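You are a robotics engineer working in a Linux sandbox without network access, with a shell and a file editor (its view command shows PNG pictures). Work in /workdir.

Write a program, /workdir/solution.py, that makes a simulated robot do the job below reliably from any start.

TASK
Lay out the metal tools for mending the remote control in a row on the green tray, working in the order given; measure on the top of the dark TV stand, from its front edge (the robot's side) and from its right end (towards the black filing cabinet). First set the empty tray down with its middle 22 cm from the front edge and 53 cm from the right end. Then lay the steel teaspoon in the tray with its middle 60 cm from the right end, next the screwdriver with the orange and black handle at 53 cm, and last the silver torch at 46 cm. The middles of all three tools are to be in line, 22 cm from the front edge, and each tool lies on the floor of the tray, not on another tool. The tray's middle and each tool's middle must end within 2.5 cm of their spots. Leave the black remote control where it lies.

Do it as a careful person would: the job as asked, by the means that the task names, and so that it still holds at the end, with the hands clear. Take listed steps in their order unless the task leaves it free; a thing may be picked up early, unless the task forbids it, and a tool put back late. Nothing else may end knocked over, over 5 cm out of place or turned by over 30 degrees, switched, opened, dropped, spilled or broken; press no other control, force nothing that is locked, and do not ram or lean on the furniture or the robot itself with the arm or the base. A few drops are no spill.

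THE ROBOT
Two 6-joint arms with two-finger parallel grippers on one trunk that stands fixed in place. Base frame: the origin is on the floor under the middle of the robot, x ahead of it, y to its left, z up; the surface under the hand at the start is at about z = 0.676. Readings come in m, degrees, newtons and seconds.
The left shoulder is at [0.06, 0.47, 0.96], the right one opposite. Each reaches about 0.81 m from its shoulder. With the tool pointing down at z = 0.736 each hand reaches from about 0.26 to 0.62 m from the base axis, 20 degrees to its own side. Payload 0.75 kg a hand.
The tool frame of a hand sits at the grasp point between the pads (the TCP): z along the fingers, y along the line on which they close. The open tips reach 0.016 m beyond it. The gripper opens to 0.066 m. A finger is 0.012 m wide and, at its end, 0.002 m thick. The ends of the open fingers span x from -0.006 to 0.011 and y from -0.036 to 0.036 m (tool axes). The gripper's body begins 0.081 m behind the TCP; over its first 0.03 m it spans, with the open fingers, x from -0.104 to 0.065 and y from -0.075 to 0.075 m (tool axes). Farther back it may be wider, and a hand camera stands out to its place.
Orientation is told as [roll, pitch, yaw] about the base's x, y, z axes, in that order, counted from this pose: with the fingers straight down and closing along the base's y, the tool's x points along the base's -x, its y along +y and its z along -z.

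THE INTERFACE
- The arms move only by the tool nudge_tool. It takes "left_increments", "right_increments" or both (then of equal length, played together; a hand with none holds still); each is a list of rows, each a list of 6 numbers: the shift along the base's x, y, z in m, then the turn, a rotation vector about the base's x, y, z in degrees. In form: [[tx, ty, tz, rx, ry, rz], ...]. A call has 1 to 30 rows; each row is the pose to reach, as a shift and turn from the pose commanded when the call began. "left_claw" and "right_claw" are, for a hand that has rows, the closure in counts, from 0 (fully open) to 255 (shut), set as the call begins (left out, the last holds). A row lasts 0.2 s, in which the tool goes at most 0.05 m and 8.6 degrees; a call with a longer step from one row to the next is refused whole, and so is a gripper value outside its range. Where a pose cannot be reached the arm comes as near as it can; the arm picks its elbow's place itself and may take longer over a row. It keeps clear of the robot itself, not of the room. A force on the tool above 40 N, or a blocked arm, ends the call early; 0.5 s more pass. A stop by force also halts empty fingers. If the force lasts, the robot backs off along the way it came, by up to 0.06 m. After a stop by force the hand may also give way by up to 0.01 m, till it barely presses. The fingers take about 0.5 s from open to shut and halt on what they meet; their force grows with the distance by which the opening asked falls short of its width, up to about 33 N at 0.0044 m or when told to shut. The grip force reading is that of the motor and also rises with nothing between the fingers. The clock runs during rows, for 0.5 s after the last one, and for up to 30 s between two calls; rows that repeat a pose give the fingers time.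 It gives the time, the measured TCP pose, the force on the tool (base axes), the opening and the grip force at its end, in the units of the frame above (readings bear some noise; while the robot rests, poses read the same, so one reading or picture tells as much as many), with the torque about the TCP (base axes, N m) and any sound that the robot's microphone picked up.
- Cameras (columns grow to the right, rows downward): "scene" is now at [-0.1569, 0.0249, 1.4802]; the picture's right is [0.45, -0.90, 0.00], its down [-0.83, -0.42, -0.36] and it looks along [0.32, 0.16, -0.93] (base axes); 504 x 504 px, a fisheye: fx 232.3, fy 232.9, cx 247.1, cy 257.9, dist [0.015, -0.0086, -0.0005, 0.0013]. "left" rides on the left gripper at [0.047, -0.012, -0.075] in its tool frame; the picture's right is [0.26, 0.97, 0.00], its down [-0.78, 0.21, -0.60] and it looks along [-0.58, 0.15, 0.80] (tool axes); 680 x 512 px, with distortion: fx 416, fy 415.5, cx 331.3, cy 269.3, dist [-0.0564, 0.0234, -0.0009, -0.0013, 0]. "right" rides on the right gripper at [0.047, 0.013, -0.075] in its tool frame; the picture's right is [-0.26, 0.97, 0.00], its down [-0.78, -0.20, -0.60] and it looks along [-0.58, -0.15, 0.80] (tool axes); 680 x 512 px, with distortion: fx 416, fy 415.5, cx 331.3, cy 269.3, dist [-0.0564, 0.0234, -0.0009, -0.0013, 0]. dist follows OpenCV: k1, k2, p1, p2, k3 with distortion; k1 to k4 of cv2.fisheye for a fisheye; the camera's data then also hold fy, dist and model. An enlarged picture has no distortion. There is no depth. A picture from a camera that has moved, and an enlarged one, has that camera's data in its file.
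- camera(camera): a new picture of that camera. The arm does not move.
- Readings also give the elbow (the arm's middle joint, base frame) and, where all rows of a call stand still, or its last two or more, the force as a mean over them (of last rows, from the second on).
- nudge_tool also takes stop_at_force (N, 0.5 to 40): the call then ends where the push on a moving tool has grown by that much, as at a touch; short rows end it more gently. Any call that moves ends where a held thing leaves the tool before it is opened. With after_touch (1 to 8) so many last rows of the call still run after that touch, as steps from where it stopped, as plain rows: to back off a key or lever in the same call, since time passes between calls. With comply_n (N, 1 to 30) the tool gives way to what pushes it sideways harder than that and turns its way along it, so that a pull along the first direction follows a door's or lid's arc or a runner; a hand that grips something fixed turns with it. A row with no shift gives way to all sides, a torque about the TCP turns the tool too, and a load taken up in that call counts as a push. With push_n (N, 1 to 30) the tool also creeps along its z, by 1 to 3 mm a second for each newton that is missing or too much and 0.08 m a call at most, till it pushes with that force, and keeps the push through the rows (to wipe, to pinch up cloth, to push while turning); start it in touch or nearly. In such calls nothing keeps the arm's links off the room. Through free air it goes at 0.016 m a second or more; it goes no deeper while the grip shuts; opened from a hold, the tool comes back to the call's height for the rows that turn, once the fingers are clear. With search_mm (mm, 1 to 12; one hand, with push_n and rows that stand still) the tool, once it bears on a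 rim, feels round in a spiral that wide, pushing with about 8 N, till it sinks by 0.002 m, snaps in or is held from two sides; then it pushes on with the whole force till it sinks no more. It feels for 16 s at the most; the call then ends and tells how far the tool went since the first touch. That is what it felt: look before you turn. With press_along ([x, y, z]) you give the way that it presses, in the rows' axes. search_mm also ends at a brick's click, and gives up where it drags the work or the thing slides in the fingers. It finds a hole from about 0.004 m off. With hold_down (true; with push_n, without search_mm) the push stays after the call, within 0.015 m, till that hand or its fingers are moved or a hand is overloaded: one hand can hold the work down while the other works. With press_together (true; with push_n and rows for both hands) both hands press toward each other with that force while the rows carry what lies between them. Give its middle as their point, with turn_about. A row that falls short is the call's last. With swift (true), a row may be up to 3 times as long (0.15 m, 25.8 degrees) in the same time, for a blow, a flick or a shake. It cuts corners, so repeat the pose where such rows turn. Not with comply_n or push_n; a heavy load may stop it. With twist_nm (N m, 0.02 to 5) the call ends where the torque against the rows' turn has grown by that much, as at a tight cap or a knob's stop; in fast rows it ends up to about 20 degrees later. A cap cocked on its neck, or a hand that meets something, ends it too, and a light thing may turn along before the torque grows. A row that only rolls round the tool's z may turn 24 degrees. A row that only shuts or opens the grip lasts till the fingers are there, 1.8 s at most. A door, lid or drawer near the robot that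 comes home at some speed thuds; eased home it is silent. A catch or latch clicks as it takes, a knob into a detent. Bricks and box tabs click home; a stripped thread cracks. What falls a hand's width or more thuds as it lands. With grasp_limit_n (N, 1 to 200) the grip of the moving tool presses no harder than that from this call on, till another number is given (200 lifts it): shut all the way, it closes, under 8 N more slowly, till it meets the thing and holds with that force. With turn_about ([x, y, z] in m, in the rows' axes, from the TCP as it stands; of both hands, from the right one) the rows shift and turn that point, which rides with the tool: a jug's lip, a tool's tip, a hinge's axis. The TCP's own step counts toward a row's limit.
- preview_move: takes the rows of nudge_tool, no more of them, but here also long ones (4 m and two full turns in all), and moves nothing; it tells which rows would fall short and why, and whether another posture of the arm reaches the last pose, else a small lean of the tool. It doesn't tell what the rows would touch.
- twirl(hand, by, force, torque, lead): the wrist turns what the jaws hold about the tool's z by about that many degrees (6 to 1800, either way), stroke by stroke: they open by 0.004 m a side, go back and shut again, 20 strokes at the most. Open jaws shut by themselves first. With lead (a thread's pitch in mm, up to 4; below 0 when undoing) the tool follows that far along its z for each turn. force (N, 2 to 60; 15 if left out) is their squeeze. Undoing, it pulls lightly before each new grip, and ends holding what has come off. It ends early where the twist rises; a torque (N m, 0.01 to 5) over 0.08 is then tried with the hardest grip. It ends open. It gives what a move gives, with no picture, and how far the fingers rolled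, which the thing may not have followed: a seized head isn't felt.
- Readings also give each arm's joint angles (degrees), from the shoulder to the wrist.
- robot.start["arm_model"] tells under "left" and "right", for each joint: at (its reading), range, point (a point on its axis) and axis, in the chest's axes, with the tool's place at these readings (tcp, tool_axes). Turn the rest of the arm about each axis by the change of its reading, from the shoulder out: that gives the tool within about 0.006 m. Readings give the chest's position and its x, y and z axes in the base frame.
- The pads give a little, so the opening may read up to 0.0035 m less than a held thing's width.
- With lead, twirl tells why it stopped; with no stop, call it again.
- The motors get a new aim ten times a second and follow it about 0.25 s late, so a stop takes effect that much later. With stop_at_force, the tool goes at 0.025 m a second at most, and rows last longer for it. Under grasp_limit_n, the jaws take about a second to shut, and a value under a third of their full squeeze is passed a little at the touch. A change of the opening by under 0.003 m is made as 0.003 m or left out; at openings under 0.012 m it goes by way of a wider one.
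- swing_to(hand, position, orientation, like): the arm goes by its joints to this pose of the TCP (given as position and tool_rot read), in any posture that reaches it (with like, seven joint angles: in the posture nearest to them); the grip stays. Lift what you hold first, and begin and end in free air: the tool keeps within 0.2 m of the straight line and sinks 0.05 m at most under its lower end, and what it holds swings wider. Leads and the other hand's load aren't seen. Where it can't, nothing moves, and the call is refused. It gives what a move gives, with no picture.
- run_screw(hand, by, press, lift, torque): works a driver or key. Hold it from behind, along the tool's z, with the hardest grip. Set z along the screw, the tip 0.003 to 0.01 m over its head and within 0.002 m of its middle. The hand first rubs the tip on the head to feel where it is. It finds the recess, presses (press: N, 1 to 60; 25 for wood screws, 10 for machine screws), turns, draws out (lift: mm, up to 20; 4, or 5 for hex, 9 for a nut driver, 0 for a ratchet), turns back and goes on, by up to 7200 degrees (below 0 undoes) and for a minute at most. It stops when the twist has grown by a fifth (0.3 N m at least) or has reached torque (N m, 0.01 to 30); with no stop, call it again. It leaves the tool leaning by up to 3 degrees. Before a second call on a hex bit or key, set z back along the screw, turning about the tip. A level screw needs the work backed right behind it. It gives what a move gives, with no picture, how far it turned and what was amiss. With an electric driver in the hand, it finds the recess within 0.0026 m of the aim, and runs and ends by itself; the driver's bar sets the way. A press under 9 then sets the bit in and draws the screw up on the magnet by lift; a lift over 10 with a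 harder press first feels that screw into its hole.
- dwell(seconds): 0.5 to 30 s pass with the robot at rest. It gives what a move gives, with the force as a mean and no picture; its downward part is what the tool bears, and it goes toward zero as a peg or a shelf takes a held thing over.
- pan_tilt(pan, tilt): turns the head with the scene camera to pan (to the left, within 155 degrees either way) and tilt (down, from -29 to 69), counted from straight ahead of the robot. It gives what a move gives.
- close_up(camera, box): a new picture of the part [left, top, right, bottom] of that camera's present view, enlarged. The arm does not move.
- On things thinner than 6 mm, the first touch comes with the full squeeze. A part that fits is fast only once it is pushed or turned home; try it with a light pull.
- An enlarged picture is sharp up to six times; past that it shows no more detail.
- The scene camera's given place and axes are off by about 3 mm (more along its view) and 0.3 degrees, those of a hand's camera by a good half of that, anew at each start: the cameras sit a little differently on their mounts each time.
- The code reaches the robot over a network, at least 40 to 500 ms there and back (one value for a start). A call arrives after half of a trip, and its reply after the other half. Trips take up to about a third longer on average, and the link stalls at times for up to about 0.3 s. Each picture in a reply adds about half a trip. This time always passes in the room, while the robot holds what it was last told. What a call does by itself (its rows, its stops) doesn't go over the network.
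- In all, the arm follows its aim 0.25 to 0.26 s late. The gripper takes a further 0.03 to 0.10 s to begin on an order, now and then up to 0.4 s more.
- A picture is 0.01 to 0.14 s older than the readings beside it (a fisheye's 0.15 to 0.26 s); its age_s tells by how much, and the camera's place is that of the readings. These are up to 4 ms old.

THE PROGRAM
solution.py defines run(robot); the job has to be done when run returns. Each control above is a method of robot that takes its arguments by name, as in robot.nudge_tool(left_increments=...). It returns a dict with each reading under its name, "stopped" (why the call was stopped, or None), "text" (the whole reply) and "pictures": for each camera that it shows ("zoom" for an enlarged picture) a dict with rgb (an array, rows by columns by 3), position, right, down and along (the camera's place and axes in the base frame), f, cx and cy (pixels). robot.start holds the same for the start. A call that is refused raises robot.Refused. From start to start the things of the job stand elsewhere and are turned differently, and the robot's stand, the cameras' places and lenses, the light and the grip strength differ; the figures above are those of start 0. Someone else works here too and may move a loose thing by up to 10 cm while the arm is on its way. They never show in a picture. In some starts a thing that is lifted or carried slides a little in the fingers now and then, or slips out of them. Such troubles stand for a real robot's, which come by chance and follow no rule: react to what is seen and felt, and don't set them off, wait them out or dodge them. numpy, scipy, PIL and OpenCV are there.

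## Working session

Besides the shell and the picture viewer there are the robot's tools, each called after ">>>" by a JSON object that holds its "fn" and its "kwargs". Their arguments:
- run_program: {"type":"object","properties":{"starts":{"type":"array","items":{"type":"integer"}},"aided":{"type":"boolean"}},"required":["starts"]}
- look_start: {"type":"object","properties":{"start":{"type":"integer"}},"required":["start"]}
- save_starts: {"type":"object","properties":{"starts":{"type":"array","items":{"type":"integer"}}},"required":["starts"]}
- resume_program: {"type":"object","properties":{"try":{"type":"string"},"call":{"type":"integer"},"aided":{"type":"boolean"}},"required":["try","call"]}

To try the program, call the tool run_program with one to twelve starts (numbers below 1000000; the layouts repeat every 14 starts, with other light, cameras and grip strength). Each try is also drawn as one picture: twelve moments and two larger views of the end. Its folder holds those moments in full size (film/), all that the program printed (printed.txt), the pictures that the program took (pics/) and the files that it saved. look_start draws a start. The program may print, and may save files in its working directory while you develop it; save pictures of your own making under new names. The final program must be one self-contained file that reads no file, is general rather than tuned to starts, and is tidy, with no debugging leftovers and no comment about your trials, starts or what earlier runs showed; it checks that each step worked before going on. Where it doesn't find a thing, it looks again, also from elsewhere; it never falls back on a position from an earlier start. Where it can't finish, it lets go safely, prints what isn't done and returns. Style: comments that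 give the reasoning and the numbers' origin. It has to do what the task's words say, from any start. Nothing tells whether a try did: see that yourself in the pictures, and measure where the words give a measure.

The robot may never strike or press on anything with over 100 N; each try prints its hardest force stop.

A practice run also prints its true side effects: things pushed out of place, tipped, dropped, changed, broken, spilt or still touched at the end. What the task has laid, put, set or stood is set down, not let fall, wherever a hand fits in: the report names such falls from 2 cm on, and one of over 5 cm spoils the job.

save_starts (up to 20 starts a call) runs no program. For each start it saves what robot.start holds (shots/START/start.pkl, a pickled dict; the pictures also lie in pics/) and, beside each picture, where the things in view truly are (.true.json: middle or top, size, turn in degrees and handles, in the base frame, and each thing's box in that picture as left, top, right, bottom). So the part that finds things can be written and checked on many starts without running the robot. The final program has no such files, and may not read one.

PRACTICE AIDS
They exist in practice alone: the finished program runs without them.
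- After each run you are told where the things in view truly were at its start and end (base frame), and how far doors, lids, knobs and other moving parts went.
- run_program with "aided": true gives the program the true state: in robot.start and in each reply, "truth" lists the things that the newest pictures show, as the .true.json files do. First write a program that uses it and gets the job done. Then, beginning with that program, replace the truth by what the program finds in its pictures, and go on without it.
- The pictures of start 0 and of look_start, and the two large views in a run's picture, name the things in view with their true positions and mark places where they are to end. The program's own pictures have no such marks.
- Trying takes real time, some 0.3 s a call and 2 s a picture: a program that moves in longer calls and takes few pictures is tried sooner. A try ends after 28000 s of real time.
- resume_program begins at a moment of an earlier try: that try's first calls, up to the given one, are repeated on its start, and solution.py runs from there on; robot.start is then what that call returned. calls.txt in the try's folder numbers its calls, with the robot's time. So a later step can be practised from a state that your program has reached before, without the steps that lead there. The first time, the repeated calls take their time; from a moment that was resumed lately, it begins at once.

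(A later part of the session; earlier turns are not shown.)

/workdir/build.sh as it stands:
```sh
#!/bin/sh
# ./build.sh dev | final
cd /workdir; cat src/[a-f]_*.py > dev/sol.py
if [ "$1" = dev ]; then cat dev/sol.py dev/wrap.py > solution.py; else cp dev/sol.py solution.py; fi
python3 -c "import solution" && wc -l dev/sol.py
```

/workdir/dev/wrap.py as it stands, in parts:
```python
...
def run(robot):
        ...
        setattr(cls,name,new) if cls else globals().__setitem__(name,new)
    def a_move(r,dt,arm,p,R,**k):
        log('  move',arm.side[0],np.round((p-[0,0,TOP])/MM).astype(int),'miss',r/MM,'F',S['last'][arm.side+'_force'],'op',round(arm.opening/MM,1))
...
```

```bash
cd /workdir; cat src/e_plan.py
```

```text
# ---------------------------------------------------------------- choosing how to hold and where to put

LINK, HAND = 0.303, 0.2      # upper arm or forearm; wrist to grasp point (from the arm model)
LONGEST_REACH = 0.566        # elbow bent by 42 degrees; straighter, friction alone trips the force stop
STEEPEST_ARM = 77 * DEG      # upper arm from the vertical, 4 degrees short of its limit
DECK_EDGE, DECK_TOP = 0.19, 0.85   # the robot's deck, with a margin
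DECK_SHADOW = 0.27           # nearer than this the head camera does not see the stand
BALL_EDGE = 1.0              # the exercise ball begins this far from the stand's right end
LEAST_ROOM = 8 * MM          # beside a finger: 4 mm on either side of it as it goes down
PAD_MIDDLE = 3.5 * MM        # along the tool's x
CARRY = {TRAY: 0.04, SPOON: 0.065, SCREWDRIVER: 0.065, TORCH: 0.065}   # tools clear the 40 mm rim

Plan = collections.namedtuple('Plan', 'cost arm thing pick target place')


@functools.cache
def grips(shape):
    """The ways to hold a shape, by place, pitch and roll: tool poses in its frame, and costs.
    Pitch leans the hand along the thing or the tray's wall and gives reach. Roll leans it across;
    a tool just turns about its axis with that, so it may differ between taking and laying."""
    if shape is TRAY:   # the middle of a wall; held by a short wall it sags more
        x, y = TRAY_HALF - shape.width / 2
        places = [([side * x, 0, 0.022], np.pi / 2, 0) for side in (-1, 1)] + [([0, side * y, 0.022], 0, 3) for side in (-1, 1)]
        rolls, lowest = [0], TRAY_FLOOR + 3 * MM
    else:
        height = np.interp(shape.grasp, shape.rings[:, 0, 0], shape.rings[:, 0, 2])
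        places, rolls = [([shape.grasp, 0, height], 0, 0)], [0, -10, 10]
        lowest = 2.5 * MM if shape is SPOON else 5 * MM   # the fingertips' height over the ground
    table = []
    for point, heading, cost in places:
        for facing in (rot(heading * UP), rot((heading + np.pi) * UP)):
            for pitch in range(-30, 31, 10):
                leant = rot([0, pitch * DEG, 0]) @ DOWN
                tip = ((fingers(0)[0, 0] - [PAD_MIDDLE, 0, 0]) @ leant[2]).min()
                pad = np.array([PAD_MIDDLE, 0, (point[2] + tip - lowest) / leant[2, 2]])
                axes = [facing @ rot([roll * DEG, 0, 0]) @ leant for roll in rolls]
                table.append([(point - R @ pad, R, cost + (pitch / 35) ** 2 + (roll / 10) ** 2)
                              for R, roll in zip(axes, rolls)])
    return [np.array([[entry[k] for entry in row] for row in table]) for k in range(3)]


@functools.cache
def hand_points(opening):
    """Points on the fingers, the gripper's body and its two cameras, in tool axes."""
    corners = fingers(opening)
    levels = np.linspace(corners[:, 0], corners[:, 1], 13)
    body = ([(x, y, -0.081) for x in (-0.035, 0, 0.035) for y in np.linspace(-0.075, 0.075, 7)]
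            + [(x, y, z) for x, z in ((0.065, -0.065), (0.04, -0.06), (-0.125, -0.1)) for y in (-0.025, 0, 0.025)])
    return np.vstack([np.linspace(levels[..., :2, :], levels[..., 2:, :], 5).reshape(-1, 3), body])


def hand_pose(thing, grip):
    places, axes, _ = grips(thing.shape)
    return thing.placed(places[grip]), thing.R @ axes[grip]


class Surroundings:
    """All that a hand has to keep clear of while it handles one shape."""

    def __init__(self, stand, things, shape):
        self.stand, self.shape = stand, shape
        others = [thing.surface for thing in things.values() if thing.shape is not shape]
        self.tree = cKDTree(np.vstack(others + [[0, 0, 0]]))

    def room(self, p, R):
        """How far the hand, shut on the thing, is from the other things; zero at wall, ball or deck."""
        points = p[..., None, :] + hand_points(self.shape.width) @ R.swapaxes(-1, -2)
        local = self.stand.local(points)
        barred = ((local[..., 0] > 0.01) | (local[..., 1] > BALL_EDGE)
                  | (points[..., 0] < DECK_EDGE) & (points[..., 2] < DECK_TOP))
        distance = np.minimum(self.tree.query(points, distance_upper_bound=0.04)[0], 0.04)
        return np.where(barred, 0, distance).min(-1)

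    def costs(self, arm, thing):
        """The cost of each grip on a thing; infinite where it lacks reach or room."""
        p, R = hand_pose(thing, ...)
        wrist = p - HAND * R[..., 2] - arm.shoulder
        reach = np.linalg.norm(wrist, axis=-1)
        steep = np.arccos(wrist[..., 2] / reach) - np.arccos(np.minimum(reach / (2 * LINK), 1))
        twist = np.abs(wrap(np.arctan2(R[..., 1, 1], R[..., 0, 1]) - np.pi / 2 - np.arctan2(wrist[..., 1], wrist[..., 0])))
        fit = (reach < LONGEST_REACH) & (reach > 0.2) & (steep < STEEPEST_ARM) & (twist < 160 * DEG)
        room = np.zeros(fit.shape)
        room[fit] = self.room(p[fit], R[fit])
        cost = (grips(thing.shape)[2] + (np.maximum(reach - 0.48, 0) / 0.045) ** 2 + (twist / 2.5) ** 2
                + (np.maximum(0.028 - room, 0) / 0.009) ** 2)
        return np.where(room >= LEAST_ROOM, cost, np.inf)


def pairings(arm, thing, pick_costs, target, place_costs):
    """Plans that take a thing and lay it at a target with the same grip."""
    totals = pick_costs.min(1) + place_costs.min(1)
    return [Plan(totals[i], arm, thing, (i, pick_costs[i].argmin()), target, (i, place_costs[i].argmin()))
            for i in np.flatnonzero(np.isfinite(totals))]


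def first_sound(plans):
    """The cheapest plan whose whole way lies within the arm's reach and joint ranges."""
    for plan in sorted(plans, key=lambda plan: plan.cost)[:30]:
        arm, lift = plan.arm, CARRY[plan.thing.shape] * UP
        (a, A), (b, B) = hand_pose(plan.thing, plan.pick), hand_pose(plan.target, plan.place)
        q = arm.solve(a + lift, A)
        try:
            if q is not None:
                arm.route(q, a, A, 0.04)
                arm.route(arm.route(q, b + lift, B, 0.04)[-1], b, B, 0.04)
                return plan
        except Setback:
            continue
    return None


def direct_plans(arms, around, thing, targets):
    return [plan for arm in arms for pick_costs in [around.costs(arm, thing)] if np.isfinite(pick_costs).any()
            for target in targets for plan in pairings(arm, thing, pick_costs, target, around.costs(arm, target))]


def inside(points, thing, margin):
    """Which points lie over a tray, grown by a margin."""
    return np.all(np.abs(thing.local(points)[..., :2]) < TRAY_HALF + margin, axis=-1)


def stopover_plans(arms, around, later, thing, goals, tray, keep_out):
    """Plans that lay a tool on a free spot, in the head camera's view and outside the tray
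    places keep_out. Spots are preferred from which one hand can later take it to its goal."""
    stand, shape = around.stand, thing.shape
    hull = shape.surface[::len(shape.surface) // 60]
    spots = []
    for front, right in patch(np.arange(0.04, STAND_DEPTH, 0.02), np.arange(0.1, 0.9, 0.03)):
        at = stand.spot(front, right)
        for quarter in range(4):
            spot = Thing(shape, at, stand.yaw + quarter * np.pi / 2, ground(at, tray))
            points = spot.placed(hull)
            if (stand.margin(points).min() > 0.025 and points[:, 0].min() > DECK_SHADOW
                    and np.linalg.norm(at - thing.p) > 0.02
                    and not any(inside(points, place, 0.025).any() for place in keep_out)
                    and around.tree.query(points, distance_upper_bound=0.02)[0].min() > 0.02):
                spots.append(spot)
    spots.sort(key=lambda spot: max(np.linalg.norm(hand_pose(spot, (3, 0))[0] - arm.shoulder) for arm in arms))
    picks = {arm: around.costs(arm, thing) for arm in arms}
    ends = {arm: np.min([later.costs(arm, goal) for goal in goals], axis=(0, 2)) for arm in arms}
    plans = []
    for spot in spots[:200]:
        onward = min((later.costs(arm, spot).min(1) + ends[arm]).min() for arm in arms)
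        if keep_out and not np.isfinite(onward):   # out of the tray's way is enough for now
            onward = 30 + min(later.costs(arm, spot).min() for arm in arms)
        plans += [plan._replace(cost=plan.cost + onward)
                  for arm in arms if np.isfinite(onward + picks[arm].min())
                  for plan in pairings(arm, thing, picks[arm], spot, around.costs(arm, spot))]
    return plans
```

```bash
cd /workdir; cat src/f_job.py
```

```text
# ---------------------------------------------------------------- the job

# The task allows 25 mm and the head camera measures to about 6 mm. A thing is laid again while it
# is over GOOD off; once the job has gone on from it, only when it is over STILL_GOOD off.
GOOD, STILL_GOOD = 10 * MM, 18 * MM
MOST_ROUNDS = 30
# Poses (x, y, heading) from which the left hand looks over the stand; mirrored for the right.
LOOKOUTS = [(0.40, 0.25, 0), (0.40, 0.20, -70), (0.29, 0.38, -90), (0.29, 0.20, -90), (0.29, 0.05, -90)]


class Job:
    def __init__(self, robot):
        self.robot = robot
        self.arms = [Arm(robot, 'left'), Arm(robot, 'right')]
        self.stand, self.things = None, {}
        self.calibrated, self.met, self.tries = set(), set(), collections.Counter()
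        self.load = None   # the shape that a hand is shut on

    # ------------------------------------------------ looking

    def turn_head(self, pan, tilt):
        self.robot.pan_tilt(pan=pan, tilt=tilt)
        self.robot.dwell(seconds=0.5)
        self.head = View(self.robot.camera(camera='scene')['pictures']['scene'])

    def enlarged(self, x, y):
        """A head picture of the top around a point; 136 pixels span the stand's depth."""
        u, v = np.rint(self.head.project(np.array([x, y, TOP])))
        box = [int(u - 68), int(v - 68), int(u + 68), int(v + 68)]
        return View(self.robot.close_up(camera='scene', box=box)['pictures']['zoom'])

    def landmarks(self):
        return [self.stand] + [thing for shape, thing in self.things.items() if shape not in (REMOTE, self.load)]

    def look_out(self, arm, x, y, heading):
        arm.move(np.array([x, arm.sign * y, TOP + 0.22]), rot(arm.sign * heading * DEG * UP) @ DOWN, step=0.035)
        view = arm.picture()
        arm.calibrate(view, self.landmarks())
        return arm.posed(view)

    def get_ready(self, arm):
        arm.grip(FULL_OPENING)
        if arm not in self.calibrated:
            for lookout in LOOKOUTS[:2]:
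                self.look_out(arm, *lookout)
            self.calibrated.add(arm)

    def survey(self):
        """Find everything anew. What is missed is sought with the head turned, then by the hands."""
        self.things = {}
        for other_way in (None, (0, 38), (0, 50)):
            if other_way:
                self.turn_head(*other_way)
            view = stitched([self.enlarged(0.5, y) for y in (0.36, -0.38, 0.0)])
            self.stand = find_stand(view) or self.stand
            if self.stand:
                self.things = find_things(view, self.stand, self.things)
            if not self.missing():
                return
        for arm in self.arms if self.stand else []:
            self.get_ready(arm)
            for lookout in LOOKOUTS:
                if self.missing():
                    self.things = find_things(self.look_out(arm, *lookout), self.stand, self.things)
            arm.park()

    def missing(self):
        return [shape for shape in SPOTS if shape not in self.things]

    def sight(self, arm, thing):
        """Look at a thing from just above it; gives it as it lies to the hand."""
        view = arm.picture()
        thing, agreement = next(seen for seen in arm.calibrate(view, self.landmarks()) if seen[0].shape is thing.shape)
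        # Pushed along its own edges a thing still half fits, so a better fit nearby is sought too.
        other, better = refit(arm.posed(view), thing, 25 * MM, 6 * DEG)
        if not agreement > 0.45 or (better > agreement + 0.08 and np.linalg.norm(other.p - thing.p) > 8 * MM):
            raise Setback(f'the {thing.shape.name} is not where it was seen')
        self.things[thing.shape] = thing
        return thing

    def slide_in_hand(self, arm, shape, grip):
        """The level shift and turn of a held thing from where the grip should have it."""
        view, (p, R), (places, axes, _) = arm.picture(), arm.pose, grips(shape)
        thing = Thing(shape, p, 0)
        thing.R = R @ axes[grip].T
        thing.p = p - thing.R @ places[grip]
        # Between the pads a thing can slide and swivel; the tray also sags about its wall.
        spread = [8 * MM, 1.5 * MM, 3 * MM, (5 if shape is TRAY else 1) * DEG, 4 * DEG, 1.5 * DEG]
        outline, to_base = thing.outline(view.p), np.kron(np.eye(2), R)
        x, _, agreement = match(view, outline, rigid(outline[0], p) @ to_base, np.diag(np.square(spread)), 1000)
        shift, turn = np.split(to_base @ x * (share(agreement) > 0.4), 2)
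        return np.r_[(shift + np.cross(turn[2] * UP, thing.p - p))[:2], 0, 0, 0, turn[2]]

    def check_tray(self):
        """Someone may have moved the tray since the survey."""
        tray = self.things[TRAY]
        now, agreement = refit(self.enlarged(*tray.p[:2]), tray, 15 * MM, 3 * DEG)
        if agreement < 0.3 or np.linalg.norm(now.p - tray.p) > 8 * MM:
            raise Setback('the tray is not where it was seen')

    # ------------------------------------------------ handling

    def holds(self, arm):
        """Empty jaws shut to under a millimetre; on a thing they read up to 3.5 mm too little."""
        return self.load is not None and max(self.load.width - 7 * MM, 1.2 * MM) < arm.opening < self.load.width + 6 * MM

    def gap(self, thing, grip, widest):
        """How far each finger stands off a thing: half the room beside it."""
        room = Surroundings(self.stand, self.things, thing.shape).room(*hand_pose(thing, grip))
        return float(np.clip(room / 2, 4 * MM, widest))

    def take(self, arm, thing, grip):
        """Come in along the fingers, looking twice on the way, and shut them on the thing."""
        def above(height):
            p, R = hand_pose(thing, grip)
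            return p + R[:, 2] * height / R[2, 2], R

        self.get_ready(arm)
        arm.move(*above(0.13), step=0.035)
        thing = self.sight(arm, thing)
        arm.move(*above(0.06))
        thing = self.sight(arm, thing)
        arm.grip(thing.shape.width + 2 * self.gap(thing, grip, 14 * MM))
        arm.settle(*above(0.04), step=0.01)
        for height in (0.018, 0):   # in two stages, so a finger that lands on something presses lightly
            miss = arm.move(*above(height), step=0.005, free=height > 0)
            if np.linalg.norm(miss) > 8 * MM:
                raise Setback(f'the fingers met something above the {thing.shape.name}')
        self.load = thing.shape
        arm.grip(0)
        if not self.holds(arm):
            self.release(arm, 14 * MM)
            raise Setback(f'the fingers did not get the {thing.shape.name}')
        return thing

    def lay(self, arm, target, grip, lift, check=None):
        """Lift the load, carry it over a target, and lower it until it bears on the ground."""
        shape, (p, R) = target.shape, arm.pose
        level = hand_pose(target, grip)[0][2] + lift
        arm.move(np.r_[p[:2], level], R, step=0.012)
        p, R = hand_pose(target, grip)
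        arm.move(p + lift * UP, R, step=0.02)
        if check:
            check()
        p, R = hand_pose(target.moved(-self.slide_in_hand(arm, shape, grip)), grip)
        if not self.holds(arm):
            raise Setback(f'the {shape.name} has slipped out')
        arm.settle(p + lift * UP, R, within=3 * MM, step=0.01)
        if lift > 0.03:
            arm.move(p + 0.018 * UP, R, step=0.008, free=shape is not TRAY)
        arm.move(p - 3 * MM * UP, R, step=0.004, free=False)
        if arm.pose[0][2] - p[2] > 12 * MM:
            raise Setback(f'something lies under the {shape.name}')
        self.release(arm, self.gap(target, grip, 8 * MM))

    def release(self, arm, gap):
        width, self.load = self.load.width, None
        arm.grip(max(width, arm.opening) + 2 * gap)

    def withdraw(self, arm):
        """Set down whatever is still held, draw the fingers straight back and park."""
        try:
            if self.holds(arm):
                p, R = arm.pose
                for z in np.arange(p[2], TOP, -8 * MM):
                    if arm.move(np.r_[p[:2], z], R, step=0.004, free=False)[2] < -7 * MM:
                        break
        except Setback as trouble:
            print(trouble)
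        if self.load:
            self.release(arm, 8 * MM)
        for height, step in ((0.075, 0.008), (0.16, 0.025)):
            p, R = arm.pose
            try:
                if p[2] < TOP + height:
                    arm.move(p + R[:, 2] * (TOP + height - p[2]) / min(R[2, 2], -0.7), R, step=step)
            except Setback as trouble:
                print(trouble)
        arm.park()

    def transfer(self, plan):
        arm, shape = plan.arm, plan.thing.shape
        # A tray with tools in it is only eased over the top, so that they do not roll.
        laden = shape is TRAY and any(inside(self.things[tool].p, plan.thing, 0) for tool in TOOLS if tool in self.things)
        lift = 8 * MM if laden else CARRY[shape]
        try:
            thing = self.take(arm, plan.thing, plan.pick)
            try:
                self.lay(arm, plan.target, plan.place, lift, self.check_tray if shape is not TRAY else None)
            except Setback:
                if self.holds(arm):
                    self.lay(arm, thing, plan.pick, lift)
                raise
        finally:
            self.withdraw(arm)

    # ------------------------------------------------ deciding

    def goals(self, shape, tray=None):
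        """A thing on its spot, either way round. The screwdriver is only 40 mm shorter than the
        tray is deep, so the tools' line lies halfway between the spots and the tray's middle."""
        spot, yaw, z = self.stand.spot(*SPOTS[shape]), self.stand.yaw, TOP
        if tray:
            spot = spot - tray.R[:, 0] * tray.local(spot)[0] / 2
            yaw, z = tray.yaw, TOP + TRAY_FLOOR
        return [Thing(shape, spot, yaw + turn, z) for turn in (0, np.pi)]

    def distance(self, shape):
        return np.linalg.norm((self.things[shape].p - self.stand.spot(*SPOTS[shape]))[:2])

    def is_met(self, shape):
        if shape not in self.things or TRAY not in self.things:
            return False
        thing, content = self.things[shape], shape in self.met or self.tries[shape] >= 3
        askew = abs(wrap(thing.yaw - self.stand.yaw, np.pi))
        if self.distance(shape) > (STILL_GOOD if content else GOOD):
            return False
        if shape is TRAY:
            return askew < (8 if content else 4) * DEG
        others = [self.things[tool].surface[:, :2] for tool in TOOLS[:TOOLS.index(shape)] if tool in self.things]
        apart = not others or cKDTree(np.vstack(others)).query(thing.surface[::5, :2])[0].min() > 2 * MM
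        return askew < (25 if content else 12) * DEG and apart and inside(thing.surface, self.things[TRAY], 0).all()

    def plan_stopover(self, shape, tray_then, keep_out):
        around = Surroundings(self.stand, self.things, shape)
        later = Surroundings(self.stand, {**self.things, TRAY: tray_then}, shape)
        return first_sound(stopover_plans(self.arms, around, later, self.things[shape],
                                          self.goals(shape, tray_then), self.things[TRAY], keep_out))

    def plan_tray(self):
        """Move the tray, or first a tool that lies in its way or would be hemmed in by it."""
        tray = self.things[TRAY]
        turn = wrap(self.stand.yaw - tray.yaw, np.pi)
        way = [tray.moved(t * np.r_[self.goals(TRAY)[0].p - tray.p, turn * UP]) for t in np.linspace(0, 1, 8)]
        for shape, thing in self.things.items():
            if shape is TRAY or inside(thing.p, tray, 0):
                continue
            in_way = any(inside(thing.surface, place, 0 if shape is REMOTE else 8 * MM).any() for place in way[1:])
            if shape is REMOTE:
                if in_way:
                    raise Setback('the remote control lies in the way of the tray')
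                continue
            room = Surroundings(self.stand, {TRAY: way[-1]}, shape).room(*hand_pose(thing, (3, 0)))
            if in_way or (room < 16 * MM and inside(thing.surface, way[-1], 0.05).any()):
                plan = self.plan_stopover(shape, way[-1], way)
                if plan or in_way:
                    return plan
        carried = {shape: thing for shape, thing in self.things.items() if not inside(thing.p, tray, 0)}
        return first_sound(direct_plans(self.arms, Surroundings(self.stand, carried, TRAY), tray, way[-1:]))

    def plan_tool(self, shape):
        """Lay a tool on its spot, or first where the other hand, which reaches the spot, can take it."""
        tray = self.things[TRAY]
        goals = self.goals(shape, tray)
        spot = cKDTree(goals[0].surface[:, :2])
        for other in TOOLS:
            if other is not shape and other in self.things and spot.query(self.things[other].surface[::5, :2])[0].min() < 8 * MM:
                return self.plan_stopover(other, tray, [tray])
        around = Surroundings(self.stand, self.things, shape)
        return (first_sound(direct_plans(self.arms, around, self.things[shape], goals))
                or self.plan_stopover(shape, tray, []))

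    def unmet(self):
        return [shape for shape in SPOTS if not self.is_met(shape)]

    def work(self):
        for arm in self.arms:
            arm.park()
        self.turn_head(0, 50)
        idle = 0
        for rounds_left in range(MOST_ROUNDS, -1, -1):
            try:
                self.survey()
                unmet = self.unmet()
                self.met = set(list(SPOTS)[:list(SPOTS).index(unmet[0])] if unmet else SPOTS)
                if not unmet or not rounds_left or idle >= 3:
                    return
                shape, idle = unmet[0], idle + 1
                if shape not in self.things:
                    raise Setback(f'the {shape.name} is not to be seen')
                plan = self.plan_tray() if shape is TRAY else self.plan_tool(shape)
                if plan is None:
                    raise Setback(f'no way is found to bring the {shape.name} to its spot')
                idle = 0
                self.tries[shape] += self.distance(shape) < STILL_GOOD
                print(f'{plan.arm.side} hand: {plan.thing.shape.name} to {np.round(plan.target.p[:2], 3)}')
                self.transfer(plan)
            except Setback as trouble:
                print(trouble)


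def run(robot):
    job = Job(robot)
    try:
        job.work()
    except robot.Refused as refusal:
        print(f'The robot refused a call: {refusal}')
    unmet = job.unmet()
    if unmet:
        print('Not done: ' + ', '.join(f'the {shape.name} is not on its spot' for shape in unmet) + '.')
    else:
        print('Done: ' + ', '.join(f'{shape.name} {job.distance(shape) / MM:.0f} mm off' for shape in SPOTS) + '.')
```

```bash
cd /workdir; sed -i 's/def a_move(r,dt,arm,p,R,\*\*k)/def a_move(r,dt,arm,p,R,*a,**k)/' dev/wrap.py; ./build.sh dev; cat runs/010_start4/dev.txt | cut -c1-220
```

```text
1160 dev/sol.py
[  1     3]   move l [260 440 374] miss [ 2.3 -0.2 -8.9] F [12.2, -2.9, 6.2] op 66.0
[  3     6]   move r [ 260 -440  374] miss [  5.2  -0.1 -10. ] F [10.3, 2.6, 5.0] op 66.0
[ 10     9] SURVEY 1 5.6s goal [468   4] tray [457 283] -0 e[0 3] | scre [ 603 -192] -1 e[-5  1] | torc [ 495 -324] 0 e[-3  1] | teas [ 341 -152] -90 e[-4  2] | remo [ 508 -433] -5 e[-7  7]
[ 10     9] PLAN 359 4.5 right screwdriver head 0 pitch -20 rolls 0 0 to [ 386. -365.    0.] 0
[ 10     9] >> right hand: screwdriver to [ 0.4 -0.4]
[ 11    19]   grip 66.0 -> 66.0 0.1
[ 12    22]   move r [ 400 -250  220] miss [ 0.6  2.8 -1.4] F [-12.7, -9.0, 0.8] op 66.0
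[ 13    22]   cal 2 dp [0.4 2.9 5.4] {'st': 0.86, 'scre': 0.85, 'torc': 0.78}
[ 14    26]   move r [ 400 -200  220] miss [-0.  -1.9  1.9] F [-13.1, -11.5, -1.3] op 66.0
[ 15    26]   cal 3 dp [-1.   1.7 -2.6] {'st': 0.78, 'tray': 0.9, 'scre': 0.89, 'torc': 0.73, 'teas': 0.93}
[ 16    30]   move r [ 503 -191  154] miss [ 0.3 -1.4 -1.6] F [-13.3, -10.2, 3.4] op 66.0
[ 17    30]   cal 4 dp [ 0.5 -1.3 -0.7] {'st': 0.82, 'scre': 0.81, 'torc': 0.81}
[ 18    32]   move r [ 530 -192   84] miss [ 0.2  0.2 -2.1] F [-13.1, -8.9, 5.7] op 66.0
[ 19    32]   cal 5 dp [-0.4 -1.3 -1.3] {'st': 0.79, 'scre': 0.81}
[ 20    34]   grip 61.0 -> 61.1 0.1
[ 22    37]   move r [ 533 -188   75] miss [0.8 1.4 2. ] F [15.0, 9.6, -10.6] op 61.1
[ 23    38]   move r [ 501 -189  160] miss [-0.1 -1.1 -1.3] F [16.1, 10.1, -5.5] op 61.1
[ 24    42]   move r [ 260 -440  374] miss [ 1.4 -0.4 -3.3] F [1.3, 1.6, -9.1] op 61.1
[ 25    42] Traceback (most recent call last):
  File "solution.py", line 1228, in run
    try: _run(P())
         ~~~~^^^^^
  File "solution.py", line 1153, in run
    job.work()
    ~~~~~~~~^^
  File "solution.py", line 1145, in work
    self.transfer(plan)
    ~~~~~~~~~~~~~^^^^^^
  File "solution.py", line 1045, in transfer
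    thing = self.take(arm, plan.thing, plan.pick)
  File "solution.py", line 982, in take
    arm.settle(*above(0.04), step=0.01)
    ~~~~~~~~~~^^^^^^^^^^^^^^^^^^^^^^^^^
  File "solution.py", line 632, in settle
    miss = self.move(p, R, step)
  File "solution.py", line 1197, in new
    t0=_time.process_time(); r=old(*a,**k); after(r,_time.process_time()-t0,*a,**k); return r
                                            ~~~~~^^^^^^^^^^^^^^^^^^^^^^^^^^^^^^^^^^
TypeError: run.<locals>.a_move() takes 5 positional arguments but 6 were given
```

>>> {"fn": "run_program", "kwargs": {"starts": [1,4], "aided": true}}

```text
start 1: the program ran to its end; ended at 372 s after 188 calls; force stops 0; side effects: none; picture: runs/011_start1/film.png
truly, at the start (base frame, m): tent peg tray middle [0.438, 0.2, 0.696], turned 0.0 degrees; tv stand top top [0.473, -0.021, 0.676], turned -90.0 degrees; teaspoon middle [0.31, -0.227, 0.683], turned -90.0 degrees; cross screwdriver middle [0.582, -0.271, 0.691], turned 0.0 degrees; torch middle [0.449, -0.358, 0.698], turned 0.0 degrees; remote control middle [0.47, -0.51, 0.685], turned -90.0 degrees
truly, at the end (base frame, m): tent peg tray middle [0.473, 0.002, 0.696], turned 0.0 degrees; tv stand top top [0.473, -0.021, 0.676], turned -90.0 degrees; teaspoon middle [0.473, 0.072, 0.687], turned 0.0 degrees; cross screwdriver middle [0.471, 0.001, 0.695], turned -1.0 degrees; torch middle [0.471, -0.067, 0.702], turned -2.0 degrees; exercise ball middle [0.47, 0.687, 0.894], turned -90.0 degrees; remote control middle [0.47, -0.51, 0.685], turned -90.0 degrees
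left hand: tray to [0.5 0. ]
right hand: teaspoon to [ 0.3 -0. ]
left hand: teaspoon to [0.5 0.1]
right hand: screwdriver to [0.5 0. ]
the right arm stopped: stopped in row 7 (right hand): the held thing left the tool; the commanded pose is now the measured one
right hand: screwdriver to [0.5 0. ]
right hand: torch to [ 0.5 -0.1]
right hand: torch to [ 0.5 -0.1]
the torch is not where it was seen
right hand: torch to [ 0.5 -0.1]
the torch is not where it was seen
right hand: torch to [ 0.5 -0.1]
the torch is not where it was seen
Done: tray 3 mm off, teaspoon 1 mm off, screwdriver 0 mm off, torch 15 mm off.

start 4: the program ran to its end; ended at 592 s after 341 calls; force stops 0; side effects: none; picture: runs/011_start4/film.png
truly, at the start (base frame, m): tent peg tray middle [0.457, 0.28, 0.696], turned 0.0 degrees; tv stand top top [0.473, -0.021, 0.676], turned -90.0 degrees; teaspoon middle [0.345, -0.154, 0.683], turned -90.0 degrees; cross screwdriver middle [0.608, -0.193, 0.691], turned 0.0 degrees; torch middle [0.498, -0.325, 0.698], turned 0.0 degrees; remote control middle [0.515, -0.44, 0.685], turned -90.0 degrees
truly, at the end (base frame, m): tent peg tray middle [0.469, 0.002, 0.696], turned 0.0 degrees; tv stand top top [0.473, -0.021, 0.676], turned -90.0 degrees; teaspoon middle [0.475, 0.074, 0.687], turned 1.0 degrees; cross screwdriver middle [0.471, 0.007, 0.695], turned -1.0 degrees; torch middle [0.462, -0.063, 0.702], turned 0.0 degrees; exercise ball middle [0.47, 0.687, 0.894], turned -90.0 degrees; remote control middle [0.515, -0.44, 0.685], turned -90.0 degrees
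right hand: screwdriver to [ 0.4 -0.4]
the way of the right hand leaves its reach
right hand: screwdriver to [ 0.4 -0.4]
the way of the right hand leaves its reach
right hand: screwdriver to [ 0.4 -0.4]
the way of the right hand leaves its reach
right hand: screwdriver to [ 0.4 -0.4]
the way of the right hand leaves its reach
right hand: screwdriver to [ 0.4 -0.4]
the right arm stopped: stopped in row 7 (right hand): the held thing left the tool; the commanded pose is now the measured one
right hand: screwdriver to [ 0.4 -0.4]
right hand: teaspoon to [ 0.3 -0. ]
left hand: tray to [0.5 0. ]
left hand: teaspoon to [0.5 0.1]
right hand: screwdriver to [0.5 0. ]
right hand: torch to [ 0.5 -0.1]
right hand: torch to [ 0.5 -0.1]
Done: tray 1 mm off, teaspoon 4 mm off, screwdriver 3 mm off, torch 6 mm off.
```

```bash
cd /workdir; cat runs/011_start1/dev.txt | cut -c1-200
```

```text
[  1     4]   move l [260 440 374] miss [  0.1   1.7 -13.5] F [8.2, -2.6, 1.0] op 65.9
[  3     7]   move r [ 260 -440  374] miss [-0.8 -1.2 -8. ] F [1.3, 1.6, -9.3] op 65.9
[ 10    11] SURVEY 1 5.5s goal [477   2] tray [445 200] -180 e[7 0] | scre [ 587 -271] -0 e[5 0] | torc [ 457 -358] 0 e[8 0] | teas [ 315 -227] -90 e[5 0] | remo [ 473 -503] -5 e[3 7]
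[ 10    11] PLAN 14 1.1 left tray head 2 pitch -20 rolls 0 0 to [477.   2.   0.] -180
[ 10    11] >> left hand: tray to [0.5 0. ]
[ 11    21]   grip 66.0 -> 65.9 0.0
[ 12    24]   move l [400 250 220] miss [1.4 1.8 1. ] F [-10.5, 8.0, 0.4] op 65.9
[ 13    24]   cal 2 dp [ 4.2 -9.5  4.6] {'st': 0.91, 'tray': 0.92}
[ 14    28]   move l [400 200 220] miss [-0.5 -1.7 -0.9] F [-13.7, 9.5, -1.7] op 65.9
[ 15    28]   cal 3 dp [-1.2  1.  -1. ] {'st': 0.77, 'tray': 0.94, 'scre': 0.9, 'torc': 0.79}
[ 16    32]   move l [321 245 156] miss [-0.1  0.7 -1.4] F [10.6, -7.6, -5.5] op 65.9
[ 17    32]   cal 4 dp [ 1.   2.2 -0.3] {'st': 0.69, 'tray': 0.93, 'scre': 0.82, 'torc': 0.61, 'teas': 0.79}
[ 18    34]   move l [320 219  86] miss [1.2 0.5 2. ] F [-7.2, 6.5, 6.4] op 65.9
[ 19    34]   cal 5 dp [-0.6  0.6 -0.1] {'st': 0.65, 'tray': 0.9, 'scre': 0.65, 'torc': 0.6, 'teas': 0.69}
[ 20    36]   grip 31.0 -> 31.0 0.1
[ 21    38]   move l [320 212  66] miss [-0.1  0.3 -1.3] F [-7.4, 6.8, 7.7] op 31.0
[ 22    40]   move l [320 204  44] miss [-1.8 -0.1 -0.6] F [-6.8, 6.0, 7.5] op 31.0
[ 23    42]   move l [320 198  26] miss [-1.   0.1  0.2] F [-4.2, 5.2, 6.8] op 31.0
[ 24    44]   grip 0.0 -> 2.7 25.3
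[ 25    45]   move l [322 197  66] miss [ 3.7 -1.7  4.6] F [8.5, -7.5, -14.6] op 3.0
[ 26    48]   move l [354  -1  66] miss [ 0.4 -1.5  1.4] F [-10.6, 16.6, 2.8] op 3.0
[ 27    48]   held 6 x [-0.3 -0.  -0.1] [-0.8 -0.5  0. ] share nan n 5 slide [-0.  0.] 0.0 truth (array([0.5, 0. , 0.7]), 0.0, 4)
[ 28    50]   move l [354  -1  66] miss [-1.5 -0.7  0.9] F [-10.9, 15.5, 3.1] op 3.0
[ 29    52]   move l [354  -1  44] miss [ 1.1 -0.1 -1.1] F [-9.4, 13.1, 5.4] op 3.0
[ 30    54]   move l [354  -1  23] miss [-0.8  1.  -2.4] F [-10.5, 12.9, 6.5] op 2.7
[ 31    56]   grip 19.0 -> 18.6 0.1
[ 32    58]   move l [355  16  75] miss [-0.8 -0.4 -1.9] F [10.4, -13.9, -10.0] op 18.6
[ 33    60]   move l [355  47 160] miss [-0.2  0.7 -1.4] F [10.4, -14.8, -6.8] op 18.6
[ 34    65]   move l [260 440 374] miss [ 1.6  0.8 -2.4] F [0.5, -1.4, -8.4] op 18.6
[ 38    66] SURVEY 7 5.3s goal [477   2] tray [479   0] 180 e[7 0] | scre [ 587 -271] -0 e[5 0] | torc [ 457 -358] 0 e[8 0] | teas [ 315 -227] -90 e[5 0] | remo [ 473 -503] -5 e[3 7]
[ 38    66] NOPLAN 0
[ 38    66] PLAN 633 2.5 right teaspoon head 1 pitch -10 rolls 0 0 to [297. -38.   0.] -90
[ 38    66] >> right hand: teaspoon to [ 0.3 -0. ]
[ 39    78]   grip 66.0 -> 65.9 0.0
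[ 40    81]   move r [ 400 -250  220] miss [-1.3 -1.5  1.4] F [-12.1, -8.3, 0.4] op 65.9
[ 41    81]   cal 8 dp [ 8.3 -3.1 -1.5] {'st': 0.89, 'scre': 0.91, 'torc': 0.85}
[ 42    86]   move r [ 400 -200  220] miss [1.6 1.1 0.4] F [-12.4, -10.5, -2.4] op 65.9
[ 43    86]   cal 9 dp [-0.2  2.2 -0.6] {'st': 0.8, 'tray': 0.91, 'scre': 0.92, 'teas': 0.96}
[ 44    89]   move r [ 315 -243  150] miss [-1.3  0.6 -3.3] F [10.9, 8.4, -4.2] op 65.9
[ 45    89]   cal 10 dp [0.3 0.  0.5] {'st': 0.17, 'tray': 0.89, 'teas': 0.95}
[ 46    91]   move r [ 316 -232   80] miss [ 0.5  0.1 -0.1] F [-7.9, -7.5, 5.8] op 65.9
[ 47    91]   cal 11 dp [ 0.1 -0.3 -0.3] {'st': 0.11, 'tray': 0.8, 'teas': 0.89}
[ 48    93]   grip 33.0 -> 33.1 0.1
[ 49    95]   move r [ 316 -229   60] miss [ 0.4  0.5 -0.6] F [-6.5, -7.1, 7.9] op 33.1
[ 50    97]   move r [ 316 -225   38] miss [-0.6 -0.9 -0.1] F [-6.8, -7.0, 7.7] op 33.1
[ 51    99]   move r [ 316 -222   20] miss [0.1 1.  0.3] F [-5.9, -6.3, 8.5] op 33.1
[ 52   100]   grip 0.0 -> 5.3 24.8
[ 53   103]   move r [ 318 -221   85] miss [-0.3 -0.4  1.4] F [9.3, 6.6, -10.7] op 5.3
[ 54   106]   move r [297 -31  85] miss [-1.7  1.5 -0.9] F [-8.3, -15.3, 3.4] op 5.3
[ 56   106]   held 12 x [-0.5  0.4  0.1] [-0.  -0.1  0.3] share 0.67 n 20 slide [-0.4  0.5] -0.3 truth (array([ 0.3, -0. ,  0.8]), -90.0, 0)
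[ 57   108]   move r [298 -32  85] miss [-0.5  0.5 -0.2] F [-8.1, -14.5, 3.3] op 5.3
[ 58   110]   move r [298 -32  38] miss [ 0.  -0.7 -0.9] F [-7.2, -12.9, 5.9] op 5.3
[ 59   112]   move r [298 -32  17] miss [-1.2 -3.2 -2.5] F [-7.3, -14.8, 8.7] op 5.3
[ 60   115]   grip 21.3 -> 21.5 0.1
[ 61   117]   move r [298 -39  75] miss [ 1.5 -0.2  0.3] F [7.7, 13.5, -9.8] op 21.5
[ 62   119]   move r [297 -54 160] miss [-0.4 -0.8  0.3] F [7.4, 13.4, -5.4] op 21.5
[ 63   124]   move r [ 260 -440  374] miss [0.3 1.4 0.2] F [0.3, 2.3, -9.0] op 21.5
[ 67   125] SURVEY 13 5.6s goal [477   2] tray [479   0] 180 e[7 0] | scre [ 587 -271] -0 e[5 0] | torc [ 457 -358] 0 e[8 0] | teas [296 -36] -89 e[6 0] | remo [ 473 -503] -5 e[3 7]
[ 67   125] PLAN 10 2.2 left teaspoon head 0 pitch -30 rolls 0 0 to [478.  72.   4.] 0
[ 67   125] >> left hand: teaspoon to [0.5 0.1]
[ 68   134]   grip 66.0 -> 65.5 0.0
[ 70   140]   move l [295  47 152] miss [ 0.2  1.2 -1.7] F [-8.1, 11.9, 3.1] op 65.5
[ 71   140]   cal 14 dp [ 1.4 -0.7  1.3] {'st': 0.74, 'tray': 0.9, 'torc': 0.64, 'teas': 0.77}
[ 72   143]   move l [296   8  82] miss [ 0.1 -0.1 -3.2] F [-7.7, 11.6, 5.8] op 65.5
[ 73   143]   cal 15 dp [0.1 0.4 0.1] {'st': 0.74, 'tray': 0.85, 'torc': 0.56, 'teas': 0.75}
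[ 74   145]   grip 33.0 -> 32.7 0.0
[ 75   147]   move l [296  -4  62] miss [-1.5  0.3 -0.4] F [-6.3, 11.2, 6.8] op 32.7
[ 76   149]   move l [296 -17  40] miss [0.2 0.1 1.7] F [-7.1, 11.6, 8.4] op 32.7
[ 77   151]   move l [296 -27  22] miss [-0.3 -0.4 -0.2] F [-5.6, 11.9, 8.4] op 32.7
[ 78   153]   grip 0.0 -> 5.3 24.8
[ 79   155]   move l [297 -28  91] miss [ 0.9 -2.9  2.3] F [8.0, -13.2, -10.5] op 5.3
[ 80   159]   move l [471  72  91] miss [-0.6  2.  -0.9] F [-12.8, 15.3, 4.8] op 5.3
[ 82   159]   held 16 x [ 0.3 -0.1  0.1] [-0.  -0.2 -0.1] share 0.99 n 18 slide [-0.2 -0.1] 0.1 truth (array([0.5, 0.1, 0.8]), 0.0, 2)
[ 83   161]   move l [471  72  91] miss [-1.1  1.2 -0.1] F [10.7, -14.4, -6.8] op 5.3
[ 84   164]   move l [471  72  44] miss [ 0.4 -0.6 -0.9] F [-10.8, 13.6, 7.5] op 5.3
[ 85   166]   move l [471  72  23] miss [-2.   1.6 -3.2] F [-4.9, 5.2, 7.0] op 5.3
[ 86   168]   grip 21.3 -> 21.3 0.1
[ 87   170]   move l [443  71  75] miss [ 0.2 -0.4  1.4] F [10.6, -14.6, -10.4] op 21.3
[ 88   172]   move l [392  72 160] miss [-0.8 -0.3 -0.8] F [9.9, -15.0, -7.1] op 21.3
[ 89   176]   move l [260 440 374] miss [ 3.3 -0.5 -0. ] F [1.0, -1.2, -9.0] op 21.3
[ 93   177] SURVEY 17 5.5s goal [477   2] tray [479   1] -180 e[8 1] | scre [ 587 -271] -0 e[5 0] | torc [ 457 -358] 0 e[8 0] | teas [476  70] 0 e[5 0] | remo [ 473 -503] -5 e[3 7]
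[ 93   177] PLAN 6 3.4 right screwdriver head 0 pitch -20 rolls 0 2 to [478.   2.   4.] 0
[ 93   177] >> right hand: screwdriver to [0.5 0. ]
[ 94   186]   grip 66.0 -> 65.9 0.1
[ 95   189]   move r [ 487 -270  154] miss [ 1.5 -1.2  0.1] F [-11.1, -7.2, 2.9] op 65.9
[ 96   189]   cal 18 dp [0.4 0.2 0. ] {'st': 0.9, 'scre': 0.89, 'torc': 0.85}
[ 97   192]   move r [ 513 -271   84] miss [-0.5  1.3 -1.2] F [-12.1, -5.7, 5.2] op 65.9
[ 98   192]   cal 19 dp [ 0.4 -0.1  0.1] {'st': 0.9, 'scre': 0.87, 'torc': 0.82}
[ 99   194]   grip 61.0 -> 61.0 0.1
[100   196]   move r [ 520 -272   64] miss [-0.3  0.5 -0.2] F [-11.4, -5.7, 6.9] op 61.0
[101   198]   move r [ 528 -272   42] miss [-0.6  0.4 -0.4] F [-13.6, -6.4, 7.1] op 61.0
[102   199]   move r [ 535 -272   24] miss [0.5 0.7 0.8] F [-11.6, -5.0, 8.0] op 61.0
[103   201]   grip 0.0 -> 32.9 25.5
[104   204] STOP stopped in row 7 (right hand): the held thing left the tool; the commanded pose is now the measured one | t: 203.7
left_position: [0.2593, 0.4404, 1.0469]
left_tool_rot: [0.3, 0.8, -0.1]
left_force: [-0.3, 0.2, 1.2]
left_torque: [-0.1, 0.08, -0.04]
left_opening: 0.0213
left_grip_force: 0.0
left_joint angles: [8.6, -29.4, 0.0, 120.1, -0.2, 90.2, 8.4]
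left_elbow: [-0.0341, 0.4841, 1.2511]
right_position: 
[105   206]   grip 49.0 -> 48.6 0.0
[106   208]   move r [ 510 -275  160] miss [ -5.   -2.5 -10.9] F [14.5, 5.6, -6.4] op 48.6
[107   211]   move r [ 260 -440  374] miss [-5.6 -3.1 -4.1] F [1.7, 1.7, -9.4] op 48.6
[108   212] >> the right arm stopped: stopped in row 7 (right hand): the held thing left the tool; the commanded pose is now the measured one
[111   212] SURVEY 20 6.1s goal [477   2] tray [479   1] -180 e[8 1] | scre [ 582 -267] -1 e[5 0] | torc [ 457 -358] 0 e[8 0] | teas [476  70] 0 e[5 0] | remo [ 473 -503] -5 e[3 7]
[111   212] PLAN 6 3.4 right screwdriver head 0 pitch -20 rolls 0 2 to [478.   2.   4.] 0
[111   212] >> right hand: screwdriver to [0.5 0. ]
[112   222]   grip 66.0 -> 65.5 0.1
[113   225]   move r [ 481 -265  154] miss [4.5 1.7 8. ] F [-11.3, -7.7, 4.2] op 65.5
[114   225]   cal 21 dp [ 0.1  0.  -0.3] {'st': 0.89, 'scre': 0.89, 'torc': 0.85}
[115   227]   move r [ 507 -266   84] miss [1.4 1.7 2.7] F [-10.1, -5.8, 6.2] op 65.5
[116   227]   cal 22 dp [ 0.1 -0.2  0. ] {'st': 0.91, 'scre': 0.87, 'torc': 0.82}
[117   230]   grip 61.0 -> 60.6 0.0
[118   231]   move r [ 515 -267   64] miss [-1.   0.2  0.5] F [-12.4, -5.2, 6.2] op 60.6
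[119   233]   move r [ 523 -267   42] miss [ 1.1 -0.6  0.5] F [-12.7, -5.6, 7.0] op 60.6
[120   235]   move r [ 529 -267   24] miss [-1.3 -0.9 -1. ] F [-8.2, -3.3, 7.7] op 60.6
[121   237]   grip 0.0 -> 32.9 24.8
[122   239]   move r [ 531 -267   93] miss [-0.   1.2  2.9] F [13.0, 6.9, -10.2] op 32.9
[123   243]   move r [425   0  93] miss [ 1.1 -0.5  0.4] F [-11.5, -19.3, 2.6] op 32.5
[125   243]   held 23 x [0.8 0.9 1.7] [0.2 0.5 1.5] share 0.68 n 64 slide [-0.1 -0.1] -1.4 truth (array([0.5, 0. , 0.8]), -2.0, 12)
[126   245]   move r [425  -1  93] miss [ 0.5 -2.  -0.1] F [12.8, 19.6, -7.6] op 32.5
[127   248]   move r [425  -1  46] miss [ 0.3  0.6 -1.7] F [-8.6, -14.0, 5.3] op 32.5
[128   250]   move r [425  -1  25] miss [-1.6 -1.9 -3.9] F [-13.3, -19.6, 9.0] op 32.5
[129   252]   grip 49.0 -> 48.5 0.1
[130   255]   move r [409  -8  75] miss [-0.1 -1.1 -1.1] F [11.9, 15.9, -10.2] op 48.5
[131   257]   move r [378 -23 160] miss [ 0.9  0.3 -0.8] F [10.7, 15.8, -5.9] op 48.5
[132   261]   move r [ 260 -440  374] miss [ 2.2  0.6 -2.5] F [1.5, 2.1, -9.4] op 48.5
[136   262] SURVEY 24 6.4s goal [477   2] tray [480   3] 180 e[7 1] | scre [477   2] 0 e[6 1] | torc [ 457 -358] 0 e[8 0] | teas [478  72] 0 e[5 0] | remo [ 473 -503] -5 e[3 7]
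[136   262] PLAN 11 1.8 right torch head 0 pitch -20 rolls 0 0 to [479. -68.   4.] 0
[136   262] >> right hand: torch to [ 0.5 -0.1]
[137   272]   grip 66.0 -> 65.9 0.0
[138   274]   move r [ 389 -358  154] miss [-0.2  2.2  1.5] F [-11.0, -5.5, 3.4] op 65.9
[139   274]   cal 25 dp [ 0.1 -0.   0.1] {'st': 0.93, 'torc': 0.79}
[140   277]   move r [ 415 -359   84] miss [-0.   0.3  0.5] F [-9.1, -2.5, 6.3] op 65.9
[141   277]   cal 26 dp [-0.1 -0.   0.4] {'st': 0.88, 'torc': 0.78}
[142   279]   grip 57.0 -> 57.0 0.1
[143   281]   move r [ 422 -359   64] miss [-0.   0.3  0.4] F [-8.8, -2.3, 8.4] op 57.0
[144   283]   move r [ 430 -359   42] miss [-2.1 -0.1 -0.7] F [-8.3, -2.9, 7.8] op 57.0
[145   285]   move r [ 437 -359   24] miss [ 0.6 -0.7 -0.3] F [-7.7, -1.3, 9.2] op 57.0
[146   287]   grip 0.0 -> 29.3 24.5
[147   289]   move r [ 437 -358   93] miss [ 1.7 -0.4 -0.1] F [12.8, 3.2, -12.4] op 29.3
[148   293]   move r [458 -68  93] miss [2.6 2.4 2.5] F [-12.5, -16.8, 1.9] op 28.9
[150   293]   held 27 x [ 5.1 -0.9 -0.1] [ 0.  10.5 -0.9] share 0.62 n 44 slide [-4.8 -0.6] 0.9 truth (array([ 0.5, -0.1,  0.8]), -1.0, 13)
[151   295]   move r [463 -67  93] miss [ 1.8  0.3 -0.3] F [-15.4, -16.9, 2.3] op 28.9
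[152   298]   move r [463 -67  46] miss [-1.6 -1.  -0.9] F [-12.5, -16.1, 5.0] op 28.9
[153   300]   move r [463 -67  25] miss [ 1.1  1.7 -2.5] F [-2.5, -1.6, 9.0] op 29.3
[154   302]   grip 45.3 -> 45.2 0.0
[155   304]   move r [445 -68  75] miss [2.1 1.2 1.3] F [13.3, 14.4, -9.5] op 45.2
[156   306]   move r [413 -67 160] miss [-0.6  1.9 -2. ] F [11.6, 15.6, -5.8] op 45.2
[157   310]   move r [ 260 -440  374] miss [-0.1 -1.7 -5.2] F [1.3, 1.4, -9.8] op 45.2
[161   311] SURVEY 28 6.1s goal [477   2] tray [480   3] 0 e[7 1] | scre [477   2] 0 e[6 1] | torc [492 -68] -1 e[21 -1] | teas [478  72] 0 e[5 0] | remo [ 473 -503] -5 e[3 7]
[161   311] PLAN 8 3.3 right torch head 0 pitch -20 rolls 2 0 to [479. -68.   4.] 0
[161   311] >> right hand: torch to [ 0.5 -0.1]
[162   321]   grip 66.0 -> 65.9 0.2
[163   324]   move r [423 -91 158] miss [-2.6 -1.7 -1.9] F [-9.0, -12.0, 2.9] op 65.9
[164   324]   cal 29 dp [-1.7  0.2  0.3] {'st': 0.87, 'tray': 0.94, 'scre': 0.91, 'torc': 0.62, 'teas': 0.89}
[165   326]   move r [424 -89 160] miss [-0.2 -1.8  0. ] F [-10.0, -13.8, 2.9] op 65.9
[166   330]   move r [ 260 -440  374] miss [ 1.7 -0.8 -0.1] F [1.0, 1.7, -9.1] op 65.9
[167   331] >> the torch is not where it was seen
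[170   331] SURVEY 30 6.0s goal [477   2] tray [480   3] -0 e[7 1] | scre [477   2] 0 e[6 1] | torc [492 -68] -1 e[21 -1] | teas [478  72] 0 e[5 0] | remo [ 473 -503] -5 e[3 7]
[170   331] PLAN 8 3.3 right torch head 0 pitch -20 rolls 2 0 to [479. -68.   4.] 0
[170   331] >> right hand: torch to [ 0.5 -0.1]
[171   341]   grip 66.0 -> 65.9 0.2
[172   344]   move r [423 -91 158] miss [-0.6  2.  -0.1] F [-9.6, -12.4, 2.8] op 65.9
[173   344]   cal 31 dp [-0.7  0.   0.4] {'st': 0.86, 'tray': 0.93, 'scre': 0.92, 'torc': 0.61, 'teas': 0.88}
[174   346]   move r [422 -93 160] miss [1.5 2.6 1. ] F [10.6, 10.9, -6.4] op 65.9
[175   350]   move r [ 260 -440  374] miss [ 1.9  0.3 -0.2] F [1.4, 1.3, -8.7] op 65.9
[176   351] >> the torch is not where it was seen
[179   351] SURVEY 32 6.1s goal [477   2] tray [480   3] 180 e[7 1] | scre [477   2] 0 e[6 1] | torc [492 -68] -1 e[21 -1] | teas [478  72] 0 e[5 0] | remo [ 473 -503] -5 e[3 7]
[179   351] PLAN 8 3.3 right torch head 0 pitch -20 rolls 2 0 to [479. -68.   4.] 0
[179   351] >> right hand: torch to [ 0.5 -0.1]
[180   360]   grip 66.0 -> 65.9 0.1
[181   364]   move r [423 -91 158] miss [ 0.7 -3.3  0.2] F [-9.6, -11.7, 2.6] op 65.9
[182   364]   cal 33 dp [-0.5 -0.2  0.3] {'st': 0.87, 'tray': 0.94, 'scre': 0.92, 'torc': 0.64, 'teas': 0.88}
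[183   366]   move r [421 -87 160] miss [ 1.7 -0.3  1. ] F [11.6, 15.0, -5.0] op 65.9
[184   370]   move r [ 260 -440  374] miss [ 0.9  0.1 -2.9] F [1.9, 1.9, -10.1] op 65.9
[185   371] >> the torch is not where it was seen
[188   371] SURVEY 34 6.1s goal [477   2] tray [480   3] 180 e[7 1] | scre [477   2] 0 e[6 1] | torc [492 -68] -1 e[21 -1] | teas [478  72] 0 e[5 0] | remo [ 473 -503] -5 e[3 7]
[188   371] >> Done: tray 3 mm off, teaspoon 1 mm off, screwdriver 0 mm off, torch 15 mm off.
```

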